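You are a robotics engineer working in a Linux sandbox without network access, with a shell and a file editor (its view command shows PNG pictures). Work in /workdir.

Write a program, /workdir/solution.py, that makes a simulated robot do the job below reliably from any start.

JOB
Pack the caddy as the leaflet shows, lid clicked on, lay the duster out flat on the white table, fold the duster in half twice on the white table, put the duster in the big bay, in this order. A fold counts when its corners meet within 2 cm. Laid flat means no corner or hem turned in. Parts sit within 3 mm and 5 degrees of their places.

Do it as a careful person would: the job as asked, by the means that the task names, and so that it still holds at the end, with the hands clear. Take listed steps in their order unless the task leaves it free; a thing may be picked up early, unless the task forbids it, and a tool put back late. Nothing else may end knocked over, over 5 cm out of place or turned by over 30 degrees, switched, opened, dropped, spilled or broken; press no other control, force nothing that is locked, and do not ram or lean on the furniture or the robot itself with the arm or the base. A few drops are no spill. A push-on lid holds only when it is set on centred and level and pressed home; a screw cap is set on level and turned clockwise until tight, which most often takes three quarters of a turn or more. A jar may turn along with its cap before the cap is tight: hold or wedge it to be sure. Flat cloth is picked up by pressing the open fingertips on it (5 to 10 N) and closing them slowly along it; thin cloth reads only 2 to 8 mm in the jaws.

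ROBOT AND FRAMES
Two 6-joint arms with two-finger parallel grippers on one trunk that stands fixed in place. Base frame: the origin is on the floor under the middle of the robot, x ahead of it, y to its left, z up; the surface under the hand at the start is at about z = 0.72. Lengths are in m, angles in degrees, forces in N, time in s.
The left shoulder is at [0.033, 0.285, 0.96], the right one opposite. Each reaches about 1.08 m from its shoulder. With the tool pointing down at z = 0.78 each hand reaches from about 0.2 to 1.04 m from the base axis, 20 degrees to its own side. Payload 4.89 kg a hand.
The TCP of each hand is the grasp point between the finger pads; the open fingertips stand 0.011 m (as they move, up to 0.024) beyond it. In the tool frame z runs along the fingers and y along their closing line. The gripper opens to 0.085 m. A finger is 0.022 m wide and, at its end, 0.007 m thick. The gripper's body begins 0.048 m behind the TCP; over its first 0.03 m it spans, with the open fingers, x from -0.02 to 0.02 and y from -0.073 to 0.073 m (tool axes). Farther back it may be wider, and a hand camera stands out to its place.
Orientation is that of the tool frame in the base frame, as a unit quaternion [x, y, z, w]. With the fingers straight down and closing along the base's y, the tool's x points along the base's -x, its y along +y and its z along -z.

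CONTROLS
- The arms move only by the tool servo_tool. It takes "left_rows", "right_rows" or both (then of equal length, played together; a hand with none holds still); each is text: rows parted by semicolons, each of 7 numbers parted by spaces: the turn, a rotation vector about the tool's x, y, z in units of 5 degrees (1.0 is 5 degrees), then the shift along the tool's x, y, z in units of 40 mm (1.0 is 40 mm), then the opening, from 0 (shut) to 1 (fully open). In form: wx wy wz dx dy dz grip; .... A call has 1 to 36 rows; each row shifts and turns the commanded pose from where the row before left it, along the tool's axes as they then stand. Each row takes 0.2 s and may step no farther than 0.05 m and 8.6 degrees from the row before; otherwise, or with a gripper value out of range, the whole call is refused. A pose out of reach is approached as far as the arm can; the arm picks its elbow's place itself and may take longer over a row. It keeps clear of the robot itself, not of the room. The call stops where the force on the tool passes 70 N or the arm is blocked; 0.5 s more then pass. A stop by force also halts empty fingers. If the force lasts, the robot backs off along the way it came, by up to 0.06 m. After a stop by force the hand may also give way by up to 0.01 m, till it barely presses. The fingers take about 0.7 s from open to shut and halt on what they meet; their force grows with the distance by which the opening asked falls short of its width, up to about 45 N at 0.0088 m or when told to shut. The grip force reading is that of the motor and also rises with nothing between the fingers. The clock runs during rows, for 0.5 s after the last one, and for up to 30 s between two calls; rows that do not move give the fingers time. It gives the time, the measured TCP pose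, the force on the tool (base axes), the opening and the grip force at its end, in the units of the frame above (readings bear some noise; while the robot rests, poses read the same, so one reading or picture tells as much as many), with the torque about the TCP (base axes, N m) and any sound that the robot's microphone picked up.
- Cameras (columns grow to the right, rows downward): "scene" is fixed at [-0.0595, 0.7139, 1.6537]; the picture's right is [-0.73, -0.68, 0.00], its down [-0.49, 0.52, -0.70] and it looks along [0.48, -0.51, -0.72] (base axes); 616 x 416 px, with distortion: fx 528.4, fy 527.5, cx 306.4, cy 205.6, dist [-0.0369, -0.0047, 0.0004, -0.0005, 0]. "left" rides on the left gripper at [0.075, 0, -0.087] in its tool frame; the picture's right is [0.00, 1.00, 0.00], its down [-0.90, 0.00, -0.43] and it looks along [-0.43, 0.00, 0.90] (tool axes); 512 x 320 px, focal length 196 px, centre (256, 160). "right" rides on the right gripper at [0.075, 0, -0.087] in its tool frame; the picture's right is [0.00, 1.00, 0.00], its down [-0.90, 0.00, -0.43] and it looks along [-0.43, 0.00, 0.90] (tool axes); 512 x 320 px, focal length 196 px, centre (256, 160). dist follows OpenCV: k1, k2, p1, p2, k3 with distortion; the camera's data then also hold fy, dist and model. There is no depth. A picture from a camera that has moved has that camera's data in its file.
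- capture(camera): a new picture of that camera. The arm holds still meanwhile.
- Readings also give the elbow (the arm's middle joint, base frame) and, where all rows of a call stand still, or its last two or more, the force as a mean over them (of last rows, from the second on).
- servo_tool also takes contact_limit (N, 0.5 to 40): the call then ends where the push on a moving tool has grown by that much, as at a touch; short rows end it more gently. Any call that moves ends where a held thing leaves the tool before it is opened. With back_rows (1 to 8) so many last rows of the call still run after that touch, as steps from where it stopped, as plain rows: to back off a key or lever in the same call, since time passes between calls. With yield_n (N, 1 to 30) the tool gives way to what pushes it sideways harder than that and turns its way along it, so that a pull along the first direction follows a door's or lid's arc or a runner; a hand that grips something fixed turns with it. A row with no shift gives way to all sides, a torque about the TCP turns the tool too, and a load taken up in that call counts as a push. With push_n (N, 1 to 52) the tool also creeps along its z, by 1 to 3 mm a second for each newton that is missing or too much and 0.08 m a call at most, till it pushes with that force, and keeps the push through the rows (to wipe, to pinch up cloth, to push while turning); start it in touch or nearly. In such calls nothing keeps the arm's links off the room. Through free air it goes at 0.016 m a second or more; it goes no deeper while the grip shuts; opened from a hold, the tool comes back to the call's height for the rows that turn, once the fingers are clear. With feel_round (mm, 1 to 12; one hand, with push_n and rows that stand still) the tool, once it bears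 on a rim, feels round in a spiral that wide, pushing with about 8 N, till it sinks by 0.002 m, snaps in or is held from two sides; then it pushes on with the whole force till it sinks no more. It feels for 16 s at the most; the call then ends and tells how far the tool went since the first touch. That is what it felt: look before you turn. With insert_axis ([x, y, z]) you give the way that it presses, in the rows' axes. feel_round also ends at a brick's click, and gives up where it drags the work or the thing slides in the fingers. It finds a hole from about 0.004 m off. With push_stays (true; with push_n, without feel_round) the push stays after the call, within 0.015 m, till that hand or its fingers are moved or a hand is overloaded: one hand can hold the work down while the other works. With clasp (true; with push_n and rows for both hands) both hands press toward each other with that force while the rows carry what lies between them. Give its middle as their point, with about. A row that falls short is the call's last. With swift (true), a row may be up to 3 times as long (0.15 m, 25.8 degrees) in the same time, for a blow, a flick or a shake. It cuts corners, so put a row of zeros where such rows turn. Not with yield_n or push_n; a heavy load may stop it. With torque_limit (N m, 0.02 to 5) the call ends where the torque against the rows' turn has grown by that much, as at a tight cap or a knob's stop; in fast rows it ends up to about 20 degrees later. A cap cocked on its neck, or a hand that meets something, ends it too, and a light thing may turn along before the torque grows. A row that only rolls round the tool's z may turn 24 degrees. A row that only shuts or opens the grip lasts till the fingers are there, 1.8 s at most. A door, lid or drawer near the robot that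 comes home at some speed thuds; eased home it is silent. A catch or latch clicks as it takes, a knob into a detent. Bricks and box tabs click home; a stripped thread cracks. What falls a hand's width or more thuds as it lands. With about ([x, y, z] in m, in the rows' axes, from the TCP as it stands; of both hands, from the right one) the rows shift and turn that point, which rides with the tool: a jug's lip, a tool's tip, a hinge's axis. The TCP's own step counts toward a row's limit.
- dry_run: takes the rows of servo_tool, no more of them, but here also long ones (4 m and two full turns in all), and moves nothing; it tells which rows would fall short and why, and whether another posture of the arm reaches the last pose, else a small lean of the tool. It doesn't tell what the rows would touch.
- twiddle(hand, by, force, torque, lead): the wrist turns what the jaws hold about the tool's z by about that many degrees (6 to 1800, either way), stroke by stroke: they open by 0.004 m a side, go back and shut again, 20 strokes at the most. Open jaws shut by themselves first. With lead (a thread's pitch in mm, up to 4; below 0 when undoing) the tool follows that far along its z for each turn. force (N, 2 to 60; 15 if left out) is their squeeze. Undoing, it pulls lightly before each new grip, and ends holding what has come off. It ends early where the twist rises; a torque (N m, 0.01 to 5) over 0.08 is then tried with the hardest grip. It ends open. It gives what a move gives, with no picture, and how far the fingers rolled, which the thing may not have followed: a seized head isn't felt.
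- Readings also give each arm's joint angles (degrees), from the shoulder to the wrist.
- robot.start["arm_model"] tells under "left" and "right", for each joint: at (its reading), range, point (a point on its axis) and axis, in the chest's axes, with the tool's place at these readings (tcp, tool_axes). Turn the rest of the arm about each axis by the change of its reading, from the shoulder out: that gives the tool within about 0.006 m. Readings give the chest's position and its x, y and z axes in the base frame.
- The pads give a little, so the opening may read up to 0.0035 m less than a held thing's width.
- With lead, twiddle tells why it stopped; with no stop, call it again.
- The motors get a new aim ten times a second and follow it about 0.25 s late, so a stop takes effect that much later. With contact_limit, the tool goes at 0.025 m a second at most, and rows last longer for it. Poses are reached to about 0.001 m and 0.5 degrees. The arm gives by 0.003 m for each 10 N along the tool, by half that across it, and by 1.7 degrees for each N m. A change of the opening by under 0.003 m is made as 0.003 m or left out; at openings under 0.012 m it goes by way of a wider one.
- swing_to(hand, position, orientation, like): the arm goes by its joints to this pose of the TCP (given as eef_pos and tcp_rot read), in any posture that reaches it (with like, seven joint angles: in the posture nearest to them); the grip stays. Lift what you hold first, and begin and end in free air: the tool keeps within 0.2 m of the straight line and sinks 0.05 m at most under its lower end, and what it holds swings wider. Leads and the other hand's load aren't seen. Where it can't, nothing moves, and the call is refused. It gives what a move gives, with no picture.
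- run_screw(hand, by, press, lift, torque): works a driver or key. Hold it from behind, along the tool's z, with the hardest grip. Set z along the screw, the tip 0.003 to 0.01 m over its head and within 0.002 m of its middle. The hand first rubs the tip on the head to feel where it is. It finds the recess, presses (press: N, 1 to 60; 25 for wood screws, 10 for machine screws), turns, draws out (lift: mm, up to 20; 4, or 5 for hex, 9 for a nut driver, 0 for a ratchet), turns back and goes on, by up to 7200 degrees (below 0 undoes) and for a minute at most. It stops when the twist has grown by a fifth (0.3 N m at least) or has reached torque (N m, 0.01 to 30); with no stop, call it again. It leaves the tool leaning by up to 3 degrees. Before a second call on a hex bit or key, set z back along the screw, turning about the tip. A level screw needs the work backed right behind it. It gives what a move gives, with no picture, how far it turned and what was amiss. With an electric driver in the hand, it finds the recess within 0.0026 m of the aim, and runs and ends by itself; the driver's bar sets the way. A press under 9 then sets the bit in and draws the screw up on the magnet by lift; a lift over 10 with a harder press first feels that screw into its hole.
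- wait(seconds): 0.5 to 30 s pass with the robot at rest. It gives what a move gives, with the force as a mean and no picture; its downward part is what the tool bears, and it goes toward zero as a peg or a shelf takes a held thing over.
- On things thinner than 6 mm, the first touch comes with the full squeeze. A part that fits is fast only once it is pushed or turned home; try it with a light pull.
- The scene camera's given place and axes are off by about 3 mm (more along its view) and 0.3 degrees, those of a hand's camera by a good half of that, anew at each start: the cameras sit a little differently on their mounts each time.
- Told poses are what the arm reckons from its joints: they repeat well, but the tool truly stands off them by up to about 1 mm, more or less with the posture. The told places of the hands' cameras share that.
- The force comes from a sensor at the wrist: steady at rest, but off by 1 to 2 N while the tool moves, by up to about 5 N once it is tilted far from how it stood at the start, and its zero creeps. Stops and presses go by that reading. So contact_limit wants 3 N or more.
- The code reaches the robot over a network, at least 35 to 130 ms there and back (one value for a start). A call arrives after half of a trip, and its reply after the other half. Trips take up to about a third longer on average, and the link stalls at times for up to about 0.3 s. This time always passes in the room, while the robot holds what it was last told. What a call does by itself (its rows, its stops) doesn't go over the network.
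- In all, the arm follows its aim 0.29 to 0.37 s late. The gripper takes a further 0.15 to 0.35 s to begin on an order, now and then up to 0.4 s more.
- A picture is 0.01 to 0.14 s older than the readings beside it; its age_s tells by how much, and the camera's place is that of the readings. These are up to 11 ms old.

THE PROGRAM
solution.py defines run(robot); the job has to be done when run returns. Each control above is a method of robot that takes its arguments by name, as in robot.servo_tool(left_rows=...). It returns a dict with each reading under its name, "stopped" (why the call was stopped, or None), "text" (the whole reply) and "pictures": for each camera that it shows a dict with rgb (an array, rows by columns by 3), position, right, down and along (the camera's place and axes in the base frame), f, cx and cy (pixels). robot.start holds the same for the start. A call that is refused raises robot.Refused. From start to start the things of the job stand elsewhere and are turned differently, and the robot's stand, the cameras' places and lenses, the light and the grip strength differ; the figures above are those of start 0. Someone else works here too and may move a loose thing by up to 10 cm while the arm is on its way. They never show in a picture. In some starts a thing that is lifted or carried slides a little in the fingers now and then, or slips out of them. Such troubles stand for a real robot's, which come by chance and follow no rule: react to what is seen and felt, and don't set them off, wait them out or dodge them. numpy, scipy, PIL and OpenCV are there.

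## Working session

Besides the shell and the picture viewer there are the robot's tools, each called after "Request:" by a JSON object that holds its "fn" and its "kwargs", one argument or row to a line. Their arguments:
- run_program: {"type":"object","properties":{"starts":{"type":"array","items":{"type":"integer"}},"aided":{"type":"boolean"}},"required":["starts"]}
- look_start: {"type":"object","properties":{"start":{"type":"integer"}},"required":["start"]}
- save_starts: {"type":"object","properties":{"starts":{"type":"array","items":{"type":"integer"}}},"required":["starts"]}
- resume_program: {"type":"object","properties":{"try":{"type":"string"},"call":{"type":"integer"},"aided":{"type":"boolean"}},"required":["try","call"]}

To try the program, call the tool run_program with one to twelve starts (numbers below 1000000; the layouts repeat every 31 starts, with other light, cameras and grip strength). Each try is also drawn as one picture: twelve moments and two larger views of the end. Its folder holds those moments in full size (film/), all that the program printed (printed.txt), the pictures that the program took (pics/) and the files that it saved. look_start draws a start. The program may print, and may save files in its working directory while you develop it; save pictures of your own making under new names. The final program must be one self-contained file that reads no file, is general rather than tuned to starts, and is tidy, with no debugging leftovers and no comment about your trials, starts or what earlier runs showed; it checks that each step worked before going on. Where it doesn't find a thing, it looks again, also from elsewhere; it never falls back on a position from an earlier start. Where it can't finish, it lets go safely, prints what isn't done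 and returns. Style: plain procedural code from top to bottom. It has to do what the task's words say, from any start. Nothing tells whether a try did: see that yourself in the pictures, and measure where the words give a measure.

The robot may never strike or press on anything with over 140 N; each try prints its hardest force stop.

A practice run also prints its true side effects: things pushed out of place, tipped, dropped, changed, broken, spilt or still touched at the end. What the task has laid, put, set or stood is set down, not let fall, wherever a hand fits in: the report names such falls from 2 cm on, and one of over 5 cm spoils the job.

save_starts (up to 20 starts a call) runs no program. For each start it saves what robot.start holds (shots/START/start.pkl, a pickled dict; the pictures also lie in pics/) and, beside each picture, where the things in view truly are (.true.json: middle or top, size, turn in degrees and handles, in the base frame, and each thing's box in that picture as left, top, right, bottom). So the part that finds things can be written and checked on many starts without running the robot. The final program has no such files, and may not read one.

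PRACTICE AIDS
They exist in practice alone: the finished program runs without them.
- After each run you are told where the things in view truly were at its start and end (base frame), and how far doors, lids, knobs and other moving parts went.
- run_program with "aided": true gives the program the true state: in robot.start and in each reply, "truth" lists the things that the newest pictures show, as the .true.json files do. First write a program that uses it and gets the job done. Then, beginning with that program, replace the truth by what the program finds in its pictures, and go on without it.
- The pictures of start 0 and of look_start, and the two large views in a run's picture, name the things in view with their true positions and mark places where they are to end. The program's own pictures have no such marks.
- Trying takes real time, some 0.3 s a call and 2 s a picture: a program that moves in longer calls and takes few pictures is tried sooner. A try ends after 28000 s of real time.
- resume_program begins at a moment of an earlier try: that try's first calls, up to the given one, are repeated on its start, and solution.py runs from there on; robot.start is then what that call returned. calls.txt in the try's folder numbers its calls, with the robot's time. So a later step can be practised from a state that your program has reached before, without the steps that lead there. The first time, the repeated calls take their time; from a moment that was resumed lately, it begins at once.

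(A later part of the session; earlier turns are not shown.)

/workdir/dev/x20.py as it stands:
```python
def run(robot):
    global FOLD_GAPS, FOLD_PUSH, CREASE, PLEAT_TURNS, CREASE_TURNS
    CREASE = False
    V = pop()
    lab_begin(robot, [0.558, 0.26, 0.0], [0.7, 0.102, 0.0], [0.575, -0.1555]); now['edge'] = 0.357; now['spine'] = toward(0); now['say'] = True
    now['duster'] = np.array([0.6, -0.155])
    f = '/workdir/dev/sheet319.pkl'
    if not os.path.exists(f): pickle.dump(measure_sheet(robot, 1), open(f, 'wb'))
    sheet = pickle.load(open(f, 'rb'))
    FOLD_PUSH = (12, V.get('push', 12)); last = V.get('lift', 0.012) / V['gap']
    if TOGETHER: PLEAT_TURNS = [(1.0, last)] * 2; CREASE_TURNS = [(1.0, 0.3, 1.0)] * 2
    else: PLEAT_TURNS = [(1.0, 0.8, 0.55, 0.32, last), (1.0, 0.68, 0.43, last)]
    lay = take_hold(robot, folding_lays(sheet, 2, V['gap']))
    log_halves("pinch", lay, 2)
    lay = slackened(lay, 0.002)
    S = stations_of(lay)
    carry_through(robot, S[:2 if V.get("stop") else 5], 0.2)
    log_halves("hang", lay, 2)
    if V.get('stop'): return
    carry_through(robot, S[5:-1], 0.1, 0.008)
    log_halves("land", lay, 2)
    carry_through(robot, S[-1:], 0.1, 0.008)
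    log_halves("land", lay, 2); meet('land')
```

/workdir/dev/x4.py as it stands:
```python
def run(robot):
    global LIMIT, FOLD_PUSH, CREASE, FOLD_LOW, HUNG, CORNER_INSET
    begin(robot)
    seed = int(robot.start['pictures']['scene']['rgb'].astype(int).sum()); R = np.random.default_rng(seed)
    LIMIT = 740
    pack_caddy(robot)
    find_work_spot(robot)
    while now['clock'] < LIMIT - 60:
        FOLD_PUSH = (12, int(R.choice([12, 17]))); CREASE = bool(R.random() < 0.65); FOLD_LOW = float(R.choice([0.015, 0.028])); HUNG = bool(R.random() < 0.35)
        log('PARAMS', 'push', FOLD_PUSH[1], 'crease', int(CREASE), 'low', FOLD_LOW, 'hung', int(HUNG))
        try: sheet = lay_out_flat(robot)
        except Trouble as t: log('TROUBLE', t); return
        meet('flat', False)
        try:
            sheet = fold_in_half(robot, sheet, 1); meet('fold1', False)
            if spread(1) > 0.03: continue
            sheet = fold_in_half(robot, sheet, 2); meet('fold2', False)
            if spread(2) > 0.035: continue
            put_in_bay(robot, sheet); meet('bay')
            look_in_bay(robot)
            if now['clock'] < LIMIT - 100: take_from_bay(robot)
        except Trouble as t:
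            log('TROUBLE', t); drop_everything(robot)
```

View /workdir/view/a.png

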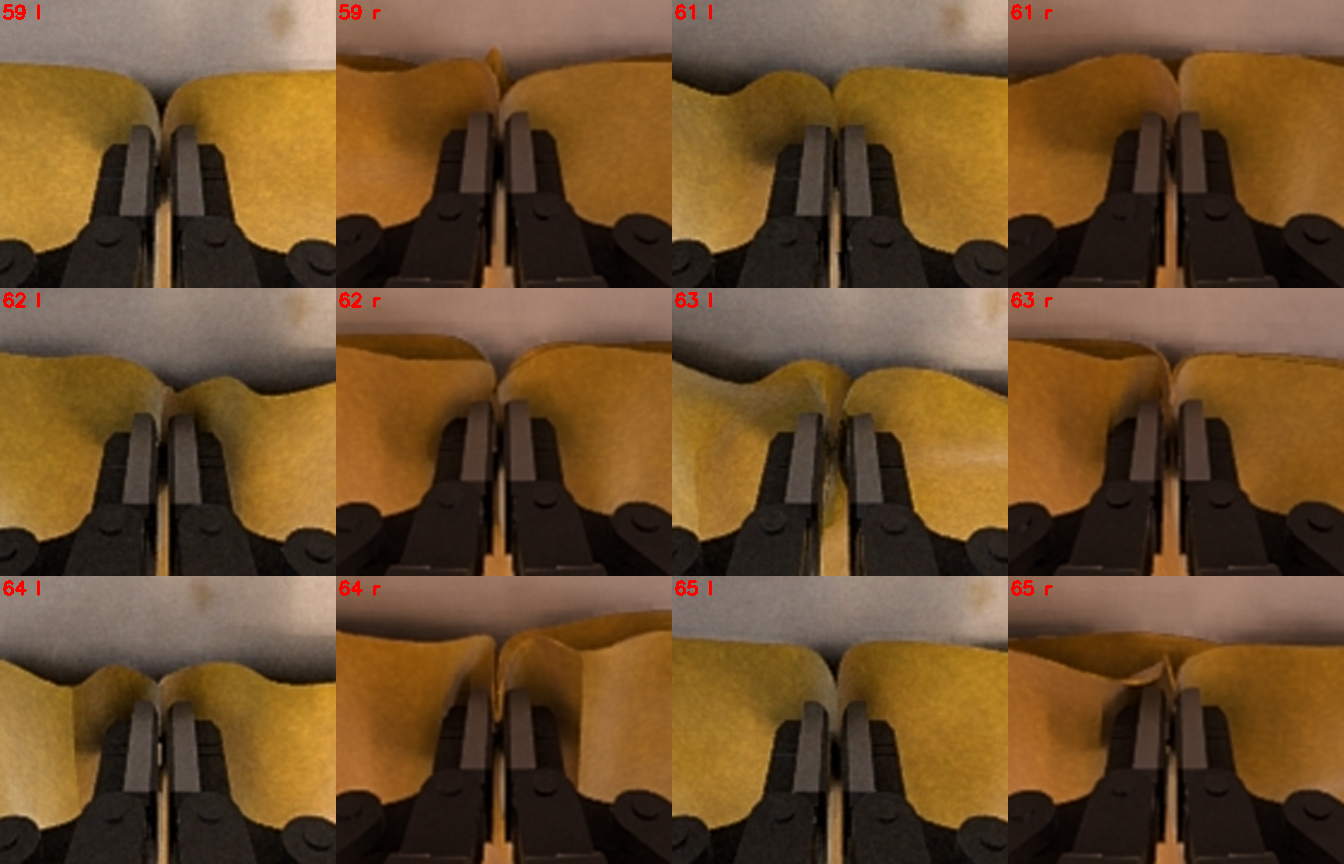

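```bash
cd /workdir; wc -l src/*.py dev/lab.py dev/x4.py dev/x20.py; cat src/f_duster.py
```

```text
   261 src/a_motion.py
   109 src/b_pictures.py
   380 src/c_things.py
   518 src/d_packing.py
    93 src/e_duster_look.py
   694 src/f_duster.py
    64 dev/lab.py
    23 dev/x4.py
    23 dev/x20.py
  2165 total


# ---------------------------------------------------------------- pinching cloth
# A grip tells where the inner finger pins the cloth ("at"), which way the outer one stands ("out"), how far
# from it ("gap") and how much lower ("step"). The outer finger then ploughs the edge up against the inner one.

BITE = 0.045
INSET = 0.022
CORNER_INSET = 0.012
LAYER = 0.0009
PLEAT_TURNS = [(1.0, 0.8, 0.55, 0.32, 0.2), (1.0, 0.68, 0.43, 0.2)]
CREASE_TURNS = [(1.0, 0.75, 0.3, 0.65, 1.03), (1.0, 0.55, 0.3, 1.03)]


def edge_grip(edge, out, layers, overhang=0.012, bite=BITE):
    """A grip on an edge. With an overhang below zero both fingers stand on the cloth and take its top layer only."""
    gap = min(0.08, bite + max(overhang, 0.006))
    return {"at": edge + out * (overhang - gap), "out": out, "gap": gap, "step": LAYER * layers * (overhang > 0)}


def pleat_grip(middle, out, gap):
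    """A grip with both fingers on the cloth, wide enough to raise a pleat of all its layers with the ridge at a place."""
    return {"at": middle - out * gap / 2, "out": out, "gap": gap, "step": PLEAT_STEP, "pleat": True}


def jaws_over(p, grip, gap):
    """A hand turned as at p and open by gap over a grip."""
    tilt = np.clip(math.degrees(grip["step"] / (gap + 0.007)), -6, 8)
    middle = grip["at"] + grip["out"] * (gap + grip.get("both", 0.0) * (grip["gap"] - gap)) / 2
    return tips_pose(middle, grip.get("floor", TABLE_Z) + 0.008, p[3], p[4:] - grip["out"] * tilt, gap)


def sweep(hand, p, grip, first, last, stride, tilt=0.0):
    """The rows that change the opening while the inner finger stands still. The jaws lag the arm by a row."""
    gaps = np.linspace(first, last, round(abs(last - first) / stride) + 1)
    off = where(hand) - jaws_over(p, grip, first) - np.append(np.zeros(4), grip["out"] * tilt)
    return [(jaws_over(p, grip, lagging) + off, gap) for lagging, gap in zip(gaps, [*gaps[1:], last])]


def outer_share(hand, grip):
    """How much of a hand's push on the cloth its outer finger bears."""
    push, torque = np.array([force(hand), now[hand + "_torque"]]) - now["unloaded", hand]
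    torque -= np.cross(tips(hand) - where(hand)[:3], push)
    share = 0.5 - torque[:2] @ leftward(grip["out"]) / max(push[2], 4.0) / (width(hand) + 0.007)
    log("SHARE", hand, width(hand), grip["step"], share, push)  # dev
    return share


def press_evenly(robot, hand, p, grip):
    """Set the open fingertips down and tilt the hand till both bear. Gives the grip with the step that was felt."""
    gap, start = grip["gap"], jaws_over(p, grip, grip["gap"])
    go(robot, {hand: [raised(start, 0.03), start]}, opening=gap, speed=0.15, rest=1)
    now["unloaded", hand] = np.array([force(hand), now[hand + "_torque"]])
    path = [(start, gap)] * 6
    for _ in range(7):
        play(robot, {hand: path}, push_n=grip.get("push", PINCH_PUSH), push_stays=True)
        lacking = (PLEAT_SHARE if "pleat" in grip else SHARE) - outer_share(hand, grip)
        if abs(lacking) < 0.13:
            break
        tilted = dict(grip, step=grip["step"] + float(np.clip(lacking * 0.0016, -0.001, 0.001)))
        path = [(where(hand) + jaws_over(p, tilted, gap) - jaws_over(p, grip, gap), gap)] * 3
        grip = grip if "pleat" in grip else tilted
    return grip


def in_turns(robot, poses, grips, marks):
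    """Take the jaws of the hands that press on the cloth through these shares of their gaps, by turns, so that it is not skewed.

    In a pleat the moving finger must bear the more, or it slides over the cloth and the ridge comes to lie off its place."""
    if TOGETHER and len(grips) == 2:
        for first, last in zip(marks[0], marks[0][1:]):
            play(robot, {hand: sweep(hand, poses[hand], grip, first * grip["gap"], last * grip["gap"], STRIDE) for hand, grip in grips.items()})
            log("SHARES", [round(outer_share(hand, grip), 2) for hand, grip in grips.items()])  # dev
        return
    for turn_ in range(max(map(len, marks)) - 1):
        for (hand, grip), shares in zip(grips.items(), marks):
            if turn_ + 1 < len(shares):
                first, last = np.minimum(FULL_OPEN, grip["gap"] * np.array(shares[turn_:turn_ + 2]))
                tilt = np.clip((PLEAT_LATER - outer_share(hand, grip)) * first * PLEAT_GAIN, -0.3, 0.5) if turn_ else 0.0
                play(robot, {hand: sweep(hand, poses[hand], grip, first, last, 0.004, tilt)}, push_n=grip.get("push", PINCH_PUSH), push_stays=True)


def pinch(robot, poses, grips):
    """Shut the jaws of the hands that press on the cloth; on a pleat the last of the way with the push taken off."""
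    if all(grip.get("crease") for grip in grips.values()):
        in_turns(robot, poses, grips, CREASE_TURNS)
    in_turns(robot, poses, grips, PLEAT_TURNS if len(grips) == 2 else [(1.0, 0.0)])
    move(robot, {hand: tips_pose(tips(hand), max(TABLE_Z + 0.008, tips(hand)[2] + 0.003), p[3], p[4:], 0.0)
                 for hand, p in poses.items() if hand in grips}, rest=1)
    set_jaws(robot, grips, 0.0)
    for hand, grip in grips.items(): log("PINCH", hand, grip["gap"], grip["step"], poses[hand][4:], width(hand)); snap(robot, hand)  # dev
    if min(width(hand) for hand in grips) < 0.0008:
        raise Trouble("the pinch did not take")


def undo_pleat(robot, lay):
    """Press a pleat that both hands have just raised on the table again, and open the jaws along the cloth."""
    for hand, grip in lay["grips"].items():
        play(robot, {hand: [(where(hand), 0.0)] * 6}, push_n=grip["push"], push_stays=True)
    in_turns(robot, lay["poses"], lay["grips"], [(0.0, 0.25, 0.6, 0.85, 1.04), (0.0, 0.42, 0.75, 1.04)])
    go(robot, {hand: leaned_to_reach(hand, raised(where(hand), 0.06)) for hand in HANDS}, 0.03)


def stroke_flat(robot, hand, p, stroke):
    """Set one fingertip down to pin the cloth, and open the jaws so that the other strokes it outward."""
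    start = raised(jaws_over(p, stroke, 0.013), 0.001)
    go(robot, {hand: [leaned_to_reach(hand, at_height(start, where(hand)[2])), raised(start, 0.025), start]}, opening=0.013, speed=0.15, rest=1)
    play(robot, {hand: [(start, 0.013)] * 5}, push_n=STROKE_PUSH, push_stays=True)
    play(robot, {hand: sweep(hand, p, stroke, 0.013, stroke["gap"], 0.005)}, push_n=STROKE_PUSH)
    go(robot, {hand: leaned_to_reach(hand, raised(where(hand), 0.05))}, 0.03)
    snap(robot, hand)  # dev


def stroke_over(place, out, gap=0.084):
    """A stroke whose moving finger sets out just behind a place."""
    return {"at": place - out * STROKE_BACK, "out": out, "gap": gap, "step": STROKE_STEP}


def uncurl(robot, hand, p, grip):
    """Raise a low pleat behind a tip that curls up, and draw it out again: that bends the crease back."""
    grip = press_evenly(robot, hand, p, grip)
    in_turns(robot, {hand: p}, {hand: grip}, [(1.0, 0.5, 1.15)])
    go(robot, {hand: leaned_to_reach(hand, raised(where(hand), 0.05))}, 0.03)
    snap(robot, hand)  # dev


def with_either_hand(robot, work, grip):
    """Do work at a grip with the hand that can best do it, the other out of its way. Tells whether one could."""
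    options = []
    for hand in HANDS:
        for yaw in wrap(heading(grip["out"]) - 90, 180) + np.array([-180, 0, 180]):
            p = level_pose(hand, grip["at"], TABLE_Z + 0.008, yaw, 0.0, (0.0, 0.0), grip["out"] * 0.05)
            if p is not None and hands_clear({hand: jaws_over(p, grip, grip["gap"])}, grip["gap"]):
                options.append((abs(yaw) / 180 + length(p[4:]) / 20 + length(p[:3] - where(hand)[:3]), hand, p))
    for _, hand, p in sorted(options, key=lambda option: option[0]):
        stations = approach({hand: p})
        if arms_can(robot, stations + [{hand: p}]):
            go(robot, routes_of(stations), 0.02)
            work(robot, hand, p, grip)
            return True
    return False


# ---------------------------------------------------------------- laying cloth
# A lay takes one grip a hand and carries the cloth along a route till the grips' middle is at a goal.
# Each station of the route gives the share of the way and of the spin, a distance back from there and a height.
# The cloth trails under the outer fingers, so that the pinched edge falls forward when it is let go.

def hanging_route(hang, run):
    top = hang + 0.025
    return [(0.0, 0.0, 0.8 * top), (0.34, 0.34 * run, top), (0.67, 0.67 * run, top), (1.0, run, top), (1.0, 0.65 * run, 0.75 * top)]


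def combing_route(hang, goal, low):
    """Down beside the table's near edge and up over it, which combs out whatever is turned under."""
    run = goal[0] - now["edge"] + 0.045
    return hanging_route(hang, run)[:4] + [(1.0, run, low), (1.0, run - 0.09, low), (1.0, 0.05, min(low, 0.035))]


def stroke_way(lay, hand):
    out = spun(lay["grips"][hand]["out"], lay["spin"])
    return out * math.copysign(1.0, out @ lay["way"])


def lay_poses(lay, share=1.0, back=0.0, height=0.008):
    """The hands' poses at a station; near the floor their fingertips are level, and a pose out of reach is None."""
    middle, poses = lay["middle"] + (lay["goal"] - lay["middle"]) * share - lay["way"] * back, {}
    for hand, offset in lay["offsets"].items():
        offset = spun(offset, lay["spin"] * share)
        spot, lean = (middle + offset, lay["floor"] + height, lay["poses"][hand][3] + lay["spin"] * share), -unit(offset) * lay["apart"]
        if height < 0.02:
            poses[hand] = level_pose(hand, *spot, 0.0, lean, stroke_way(lay, hand) * 0.025)
        else:
            p = tips_pose(*spot, leaned_to_reach(hand, tips_pose(*spot, lean, 0.0))[4:], 0.0)
            poses[hand] = p if reachable(hand, p) else None
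    return poses


def stations_of(lay):
    """The poses at all the stations of a lay, or None if any is out of reach."""
    stations = [lay_poses(lay, *station) for station in lay["route"] + [(1.0, 0.014, 0.016), (1.0, 0.0, 0.008)]]
    return stations if all(p is not None for station in stations for p in station.values()) else None


def span_of(lay):
    return 2 * max(map(length, lay["offsets"].values()))


def with_span(lay, span):
    return dict(lay, offsets={hand: unit(offset) * span / 2 for hand, offset in lay["offsets"].items()})


def slackened(lay, by):
    """The lay with the hands a little nearer to each other, if they can reach that."""
    slack = with_span(lay, max(0.0, span_of(lay) - by))
    return slack if stations_of(slack) else lay


def on_clear_table(places):
    return grid_sample(*now["clear"], places).min() > 0.5


def hands_clear(poses, gap, beside=()):
    """Whether hands at these poses are clear of the things on the table and of each other."""
    balls = [gripper_balls(p, gap) for p in poses.values()]
    if len(balls) == 2:
        (left, left_radii), (right, right_radii) = balls
        if (np.linalg.norm(left[:, None] - right, axis=2) - left_radii[:, None] - right_radii).min() < 0.012:
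            return False
    return all(clearance(*hand, beside) > 0.006 for hand in balls)


def plan_lay(grips, spin, way, goal, route, **details):
    """Plan a lay that turns the cloth by spin and ends going along way. Gives None where the arms cannot do it."""
    middle = np.mean([grip["at"] for grip in grips.values()], axis=0)
    offsets = {hand: grip["at"] - middle for hand, grip in grips.items()}
    lay = {"grips": grips, "middle": middle, "offsets": offsets, "spin": wrap(spin), "way": way, "goal": goal, "route": route,
           "floor": TABLE_Z, "into": (), "apart": 0.0, "stroke": 0.084, "poses": {}, "cost": 0.0, **details}
    if len(grips) == 2:
        line = wrap(heading(offsets["left"]) - 90)
        if abs(line) > 110 or abs(line + lay["spin"]) > 110:
            return None
        lay["apart"], lay["cost"] = float(np.interp(span_of(lay), [0.07, 0.14, 0.22], [17, 8, 0])), abs(line) / 90
    for hand, grip in grips.items():
        options = []
        for yaw in wrap(heading(grip["out"]) - 90, 180) + np.array([-180, 0, 180]):
            start = level_pose(hand, grip["at"], TABLE_Z + 0.008, yaw, 0.0, -unit(offsets[hand]) * lay["apart"], grip["out"] * grip["gap"] * 0.6)
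            end = None if start is None else lay_poses(dict(lay, poses={hand: start}, offsets={hand: offsets[hand]}))[hand]
            if end is not None and toward(yaw) @ offsets[hand] <= max(0.0, span_of(lay) - 0.1):
                options.append((max(abs(yaw), abs(end[3])) / 180 + (length(start[4:]) + length(end[4:])) / 25, start))
        if not options or not ("floor" in grip or on_clear_table([grip["at"], grip["at"] + grip["out"] * (grip["gap"] + 0.006)])):
            return None
        cost, lay["poses"][hand] = min(options, key=lambda option: option[0])
        lay["cost"] += cost
    stations = stations_of(lay)
    opened = {hand: jaws_over(p, grips[hand], grips[hand]["gap"]) for hand, p in lay["poses"].items()}
    if stations and hands_clear(opened, BITE + 0.02, lay["into"]) and all(hands_clear(station, 0.03, lay["into"]) for station in stations):
        return lay
    return None


def routes_of(stations):
    return {hand: [station[hand] for station in stations] for hand in stations[0]}


def approach(poses):
    """The stations that bring the hands over these poses; an idle hand goes to rest."""
    return [{hand: leaned_to_reach(hand, at_height(where(hand), max(0.92, where(hand)[2]))) for hand in HANDS},
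            {hand: leaned_to_reach(hand, at_height(poses[hand], 0.92)) if hand in poses else rest_pose(hand) for hand in HANDS},
            {hand: raised(poses[hand], 0.05) if hand in poses else rest_pose(hand) for hand in HANDS}]


def arms_can(robot, stations):
    """Ask the robot whether its arms get through these stations."""
    rows = {}
    for hand in HANDS:
        route = [station.get(hand, rest_pose(hand)) for station in stations]
        route = [where(hand)] + [p for a, b in zip(route, route[1:]) for p in (a, (a + b) / 2)] + route[-1:]
        rows[hand + "_rows"] = ";".join(row_text(a, b, 0.04) for a, b in zip(route, route[1:]))
    try:
        return "fall short" not in robot.dry_run(**rows)["text"]
    except robot.Refused:
        return False


def take_hold(robot, lays):
    """Pinch the cloth for the cheapest of these lays that the arms can do, and give that lay."""
    lays = sorted((lay for lay in lays if lay), key=lambda lay: lay["cost"])
    lay = next((lay for lay in lays[:14] if arms_can(robot, approach(lay["poses"]) + [lay["poses"]] + stations_of(lay))), None)
    if lay is None:
        raise Trouble("the duster is out of reach")
    log_lay(lay)  # dev
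    now["opening"].update({hand: grip["gap"] for hand, grip in lay["grips"].items()})
    go(robot, routes_of(approach(lay["poses"])), 0.02)
    together = all("pleat" in grip for grip in lay["grips"].values())
    for hands in [list(lay["grips"])] if together else [[hand] for hand in lay["grips"]]:
< truncated lines 288-447 >
... corner["point"], corner["out"], top_only)
        for twist in (0, 45, -45, 135, -135, 180):
            lay = plan_lay({"right": grip}, heading(way) - heading(-corner["out"]) + twist, way, now["spot"] + way * 0.22, hanging_route(0.42, 0.44))
            if lay:
                jutting = length(corner["point"] - outline.mean(0))
                lays.append(dict(lay, cost=lay["cost"] / 2 + corner_doubt(corner) - jutting / 0.05 + abs(twist) / 90))
                lays[-1]["note"] = (corner_doubt(corner), twist, top_only)  # dev
    return lays


def drawn_taut(robot, lay):
    """Part the hands till the hem between them is straight. Gives the lay with the span that leaves it just slack."""
    widest = DUSTER_SIDE - 2 * CORNER_INSET - 0.002 if lay["whole"] else 0.36
    apart = lay_poses(with_span(lay, widest), *lay["route"][3])
    if widest - span_of(lay) < 0.004 or any(p is None for p in apart.values()):
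        return lay
    taut = move(robot, apart, speed=0.014, contact_limit=3)
    span = length((tips("left") - tips("right"))[:2]) - 0.008 * bool(taut)
    log("SPAN", span_of(lay), span, taut)  # dev
    wider = dict(with_span(lay, span), goal=lay["goal"] - [0.0, max(0.0, span - 0.3) / 2])
    return wider if stations_of(wider) else lay


def hang_and_lay(robot, lay):
    lay = slackened(lay, 0.003)
    carry_through(robot, stations_of(lay)[:4], 0.18)
    now["duster"] = now["spot"]
    if len(lay["grips"]) == 2:
        lay = drawn_taut(robot, lay)
    carry_through(robot, stations_of(lay)[3:4])
    carry_through(robot, stations_of(lay)[4:], 0.13, 0.008)
    now["held"], now["last way"] = [tips(hand)[:2] for hand in lay["grips"]], lay["way"]
    let_go(robot, lay)


def is_flat(sheet, leeway=1.0):
    return (np.abs(sheet["sides"] - DUSTER_SIDE).max() < 0.012 * leeway and sheet["corner gaps"].max() < 0.01 * leeway
            and sheet["hem gaps"].max() < 0.007 * leeway and 1 - sheet["area"] / DUSTER_SIDE ** 2 < 0.05 * leeway)


def turned_in(sheet):
    """The places where the outline falls short of the whole square: each with the way out and by how much."""
    corners, outline, places = sheet["corners"], sheet["outline"], []
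    for i, (a, b) in enumerate(zip(corners, np.roll(corners, -1, axis=0))):
        out, short = -leftward(unit(b - a)), DUSTER_SIDE - sheet["sides"][[i - 1, i - 3]]
        for share in (0.08, 0.28, 0.5, 0.72, 0.92):
            point = a + share * (b - a)
            near = outline[np.abs((outline - point) @ leftward(out)) < 0.01]
            gap = -((near - point) @ out).max(initial=-0.1)
            places.append((point - out * gap, out, gap + short @ [1 - share, share]))
        if sheet["corner gaps"][i] > 0.009:
            places.append((a - unit(a - sheet["middle"]) * sheet["corner gaps"][i], unit(a - sheet["middle"]), sheet["corner gaps"][i]))
    return [place for place in places if 0.008 < place[2] < 0.07]


def smooth_out(robot, sheet):
    """Stroke outward where a hem or corner seems turned in, till the sheet is flat or that helps no more. Gives the sheet."""
    tried, idle = [], 0
    while not is_flat(sheet, 1.6) and idle < 1 + (sheet["area"] > 0.93 * DUSTER_SIDE ** 2) and len(tried) < 6:
        options = []
        for edge, out, depth in turned_in(sheet):
            if all(length(edge - other) > 0.06 or out @ way < 0.9 for other, way in tried):
                held = any((edge - place) @ out < 0.08 and out @ now["last way"] > 0.5 for place in now["held"])
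                options.append((depth * (1 + held), edge, out, depth))
        if not options:
            break
        _, edge, out, depth = max(options, key=lambda option: option[0])
        tried.append((edge, out))
        log("IRON", edge, out, depth)  # dev
        before = sheet["area"]
        if with_either_hand(robot, stroke_flat, stroke_over(edge - out * (min(depth, 0.05) - 0.004), out)):
            sheet = fit_sheet(look_at_duster(robot))
            log_sheet(sheet)  # dev
        idle = 0 if sheet["area"] > before + 0.0004 else idle + 1
    return sheet


def lay_out_flat(robot):
    """Lay the duster again and again till it is flat; the longer it gets no better, the more freely the grips are chosen."""
    best, stalled, dragged, nearly, now["held"] = 0.0, 0, False, 0, []
    for _ in range(ROUNDS):
        if now['clock'] > LIMIT: break  # dev
        try:
            sheet = fit_sheet(look_at_duster(robot))
            log_sheet(sheet)  # dev
            if sheet["area"] > 0.84 * DUSTER_SIDE ** 2:
                sheet = smooth_out(robot, sheet)
            if is_flat(sheet, 1.9):
                sheet, nearly = settle_tips(robot), nearly + 1
                if is_flat(sheet, max(1.0, nearly / 3)):
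                    return square_up(robot, sheet)
            stalled = 0 if sheet["area"] > best + 0.004 else stalled + 1
            best = max(best - 0.002, sheet["area"])
            heaped = sheet["area"] < 0.075
            top_only = stalled % 2 == 1 and heaped
            dearer = 20 if not heaped else -8 if stalled % 5 in (2, 3) else 20 if dragged else 8 - min(stalled, 2)
            lays = opening_lays(sheet["outline"], top_only)
            lays += [dict(lay, cost=lay["cost"] + dearer) for lay in dragging_lays(sheet["outline"], top_only)]
            lay = take_hold(robot, [dict(lay, cost=lay["cost"] + now["chance"].uniform(0, min(stalled, 4 if heaped else 1.5))) for lay in lays])
            dragged = len(lay["grips"]) == 1
            hang_and_lay(robot, lay)
        except Trouble as trouble:
            log("TROUBLE", trouble)  # dev
            drop_everything(robot)
    raise Trouble("the duster would not lie flat")


# ---------------------------------------------------------------- folding

def measure_sheet(robot, folds=0):
    """The sheet as seen from two opposite sides. That cancels the error in how the camera sits, and tells how high its tips stand."""
    (first, first_eye), (second, second_eye) = [(fit_sheet(look_at_duster(robot, yaw, 17.0, (0.49, 0.39, 0.27)[folds])), now["view"]["position"])
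                                                for yaw in (-90.0, 90.0)]
    order = min((np.roll(np.arange(4), k) for k in range(4)), key=lambda order: length(first["corners"] - second["corners"][order]))
    base = (second_eye - first_eye)[:2] / (first_eye[2] - TABLE_Z)
    heights = (first["tips"] - second["tips"][order]) @ base / (base @ base)
    sheet = dict(first, corners=(first["corners"] + second["corners"][order]) / 2, sides=(first["sides"] + second["sides"][order]) / 2,
                 tips=(first["tips"] + second["tips"][order]) / 2, heights=heights - heights.min(), middle=(first["middle"] + second["middle"]) / 2)
    log_measure(sheet, heights)  # dev
    return sheet


def settle_tips(robot):
    """Stroke out the tips that fall short, and uncurl those that stand up. Gives the sheet."""
    sheet = measure_sheet(robot)
    for stroking in (True, False, False):
        curled = np.flatnonzero(sheet["corner gaps"] > 0.0105 if stroking else sheet["heights"] > 0.009)
        for i in curled:
            out = unit(sheet["corners"][i] - sheet["middle"])
            tip = sheet["tips"][i] + out * 0.25 * sheet["heights"][i]
            now['uncurl'] = (int(stroking), K(), sheet['middle'])  # dev
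            if stroking:
                with_either_hand(robot, stroke_flat, stroke_over(sheet["corners"][i] - out * 2 * sheet["corner gaps"][i], out))
            else:
                with_either_hand(robot, uncurl, pleat_grip(tip - out * 0.046, out, 0.05))
            log_uncurl(tip)  # dev
        if len(curled):
            sheet = measure_sheet(robot)
    return sheet


def square_up(robot, sheet):
    """Draw a skewed sheet out along its shorter diagonal, with a fingertip on either end. Gives the sheet."""
    for _ in range(2):
        diagonals = sheet["corners"][:2] - sheet["corners"][2:]
        shorter = int(np.argmin(np.linalg.norm(diagonals, axis=1)))
        lacking, way = (length(diagonals[1 - shorter]) - length(diagonals[shorter])) / 2, unit(diagonals[shorter])
        if lacking < SKEW_OK / 2:
            break
        ends, way = sheet["corners"][[shorter, shorter + 2]] + np.outer([-0.04, 0.04], way), way * (lacking * 1.2 + 0.002)
        if way[1] < 0:
            ends, way = ends[::-1], -way
        poses = {hand: level_pose(hand, end, TABLE_Z + 0.008, heading(end - now["shoulder"][hand][:2]), 0.0, (0.0, 0.0), -way) for hand, end in zip(HANDS, ends)}
        if any(p is None for p in poses.values()) or not arms_can(robot, approach(poses) + [poses]):
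            break
        log("SQUARE", lacking * 2)  # dev
        go(robot, routes_of(approach(poses)), 0.02, opening=0.0)
        go(robot, poses, speed=0.1, rest=1)
        play(robot, {"left": [(poses["left"], 0.0)] * 5}, push_n=8, push_stays=True)
        play(robot, {"right": [(poses["right"], 0.0)] * 5}, push_n=8, push_stays=True)
        play(robot, {"right": [(shifted(where("right"), -way * share), 0.0) for share in np.linspace(0.15, 1.0, 6)]}, push_n=8)
        go(robot, {hand: leaned_to_reach(hand, raised(where(hand), 0.05)) for hand in HANDS}, 0.03)
        sheet = measure_sheet(robot)
    return sheet


def folding_lays(sheet, layers, gap):
    """Lays that lift the sheet by both ends of its middle line, so that the halves hang together, and draw them down on the table."""
    corners, lays, hang = sheet["corners"], [], (DUSTER_SIDE - gap) / 2 + 0.008
    middles = (corners + np.roll(corners, -1, axis=0)) / 2
    for i in np.flatnonzero(sheet["sides"] > sheet["sides"].max() - 0.05):
        line, hem = unit(middles[i] - middles[i - 2]), unit(corners[i - 3] - corners[i] + corners[i - 2] - corners[i - 1])
        insets = [OPEN_INSET if side * line @ now["spine"] < 0 and layers == 2 else FOLD_INSET for side in (1, -1)]
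        places = {"left": middles[i] - line * insets[0] + hem * OFFSET, "right": middles[i - 2] + line * insets[1] + hem * OFFSET}
        ahead = hem * math.copysign(1.0, -leftward(line) @ hem)
        grips = {hand: dict(pleat_grip(places[hand], ahead, gap), push=FOLD_PUSH[layers - 1], crease=layers == 2 and CREASE, both=BOTH)
                 for hand in sorted(HANDS, key=lambda hand: -places[hand] @ now["spine"])}
        curled = sheet["heights"][(corners - sheet["middle"]) @ ahead < 0].max() * (layers == 1)
        for shift in (0.08, 0.04, 0.0):
            for way, dearer in ((toward(0), 0.0), (toward(180), 5.0)):
                centre = now["spot"] - [shift, 0.0]
                if layers == 2:
                    line_of_bay = in_base(now["places"]["caddy"], BAY_MIDDLE)[0] - way[0] * (shift + 0.02)
                    centre = now["spot"] + [np.clip(line_of_bay - now["spot"][0], -0.11, 0.11), 0.06]
                goal = centre + way * (DUSTER_SIDE / 4 - gap / 2)
                route = combing_route(hang, goal, FOLD_LOW) if way[0] > 0 else hanging_route(hang, 0.24)
                lay = plan_lay(grips, -heading(ahead), way, goal, route, centre=centre)
                if lay:
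                    lays.append(dict(lay, cost=lay["cost"] + curled / 0.01 - shift / 0.08 + dearer))
                    lays[-1]["note"] = (shift, dearer, curled)  # dev
    return lays


def fold_in_half(robot, sheet, layers):
    """Fold the sheet and give it as it then lies. The jaws tell whether the pleat holds every layer, and none of them crumpled."""
    for gap in FOLD_GAPS[layers - 1]:
        lay = take_hold(robot, folding_lays(sheet, layers, gap))
        log_halves("pinch", lay, layers)  # dev
        by_spine, by_hems = (width(hand) for hand in lay["grips"])
        if (by_hems > 0.0035 * (layers - 1) and max(by_spine, by_hems) < 0.0033 * layers) or gap == FOLD_GAPS[layers - 1][-1]:
            break
        undo_pleat(robot, lay)
        log_halves("undone", lay, layers)  # dev
        sheet = measure_sheet(robot, layers - 1)
    lay = slackened(lay, 0.002)
    carry_through(robot, stations_of(lay)[:4])
    log_halves("hang", lay, layers)  # dev
    carry_through(robot, stations_of(lay)[4:], 0.1, 0.008)
    log_halves("land", lay, layers)  # dev
    tip_over(robot, lay)
    log_halves("end", lay, layers)  # dev
    now["spine"], now["duster"] = lay["way"], lay["centre"]
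    return measure_sheet(robot, layers)


# ---------------------------------------------------------------- into the bay

def put_in_bay(robot, sheet):
    """Take the folded duster by its last fold, turn it on the table, and trail it over the wall into the bay."""
    caddy, corners = now["places"]["caddy"], sheet["corners"]
    middles = (corners + np.roll(corners, -1, axis=0)) / 2
    i = np.argmax(middles @ now["spine"])
    out, way = -leftward(unit(corners[i - 3] - corners[i])), toward(caddy[2] + 90)
    grip = dict(edge_grip(middles[i], out, 4, BAY_OVERHANG, BAY_BITE), push=BAY_PUSH)
    hang = (grip["at"] - middles[i - 2]) @ out
    goal = in_base(caddy, BAY_MIDDLE) + way * ((grip["at"] - sheet["middle"]) @ out + BAY_FURTHER)
    run, wall = (goal - grip["at"]) @ way, (goal - in_base(caddy, BAY_MIDDLE)) @ way + 0.1
    route = [(share, run * share - ahead, 0.005) for share, ahead in ((0.15, 0.008), (0.4, 0.04), (0.7, 0.085), (1.0, 0.13))]
    route += [(1.0, run - 0.17, 0.055), (1.0, wall - 0.045, 0.055), (1.0, 0.045, 0.03)]
    if HUNG:
        route = [(0.0, -0.02, 0.06), (0.0, 0.0, hang + 0.04), (0.5, wall / 2, hang + 0.04), (1.0, wall + 0.03, hang + 0.02), (1.0, wall + 0.02, hang + 0.006),
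                 (1.0, wall - 0.025, hang - 0.004), (1.0, wall - 0.065, hang * 0.6), (1.0, 0.03, 0.03)]
    lay = take_hold(robot, [plan_lay({PACKER: grip}, heading(way) - heading(out), way, goal, route, floor=FLOOR_Z, into=["caddy"])])
    log_halves("pinch", lay, 2)  # dev
    carry_through(robot, stations_of(lay)[:4], 0.08)
    snap(robot, PACKER); log_halves("turn", lay, 2)  # dev
    carry_through(robot, stations_of(lay)[4:], 0.09, 0.008)
    snap(robot, PACKER); log_halves("land", lay, 2)  # dev
    let_go(robot, dict(lay, stroke=0.078))
    log_halves("end", lay, 2)  # dev


def look_in_bay(robot):
    spot = in_base(now["places"]["caddy"], BAY_MIDDLE)
    return [overhead(robot, spot, 0.3, yaw, 12.0, PACKER) for yaw in (-90.0, 0.0)]


def take_from_bay(robot):
    """Lift the duster out of the bay by its top layer and lay it on the table."""
    caddy, lays = now["places"]["caddy"], []
    way = toward(caddy[2] - 90)
    grip = dict(pleat_grip(in_base(caddy, BAY_MIDDLE), -way, 0.05), floor=FLOOR_Z + 0.008)
    for further in (0.12, 0.04, -0.04, -0.12):
        route = [(0.0, 0.0, 0.2), (0.0, 0.0, 0.36), (0.5, 0.1, 0.36), (1.0, 0.2, 0.33), (1.0, 0.13, 0.2)]
        lays.append(plan_lay({PACKER: grip}, 0.0, way, now["spot"] + way * further, route, into=["caddy"]))
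    lay = take_hold(robot, [dict(lay, cost=cost) for cost, lay in enumerate(lays) if lay])
    carry_through(robot, stations_of(lay))
    now["duster"] = now["spot"]
    drop_everything(robot)
```

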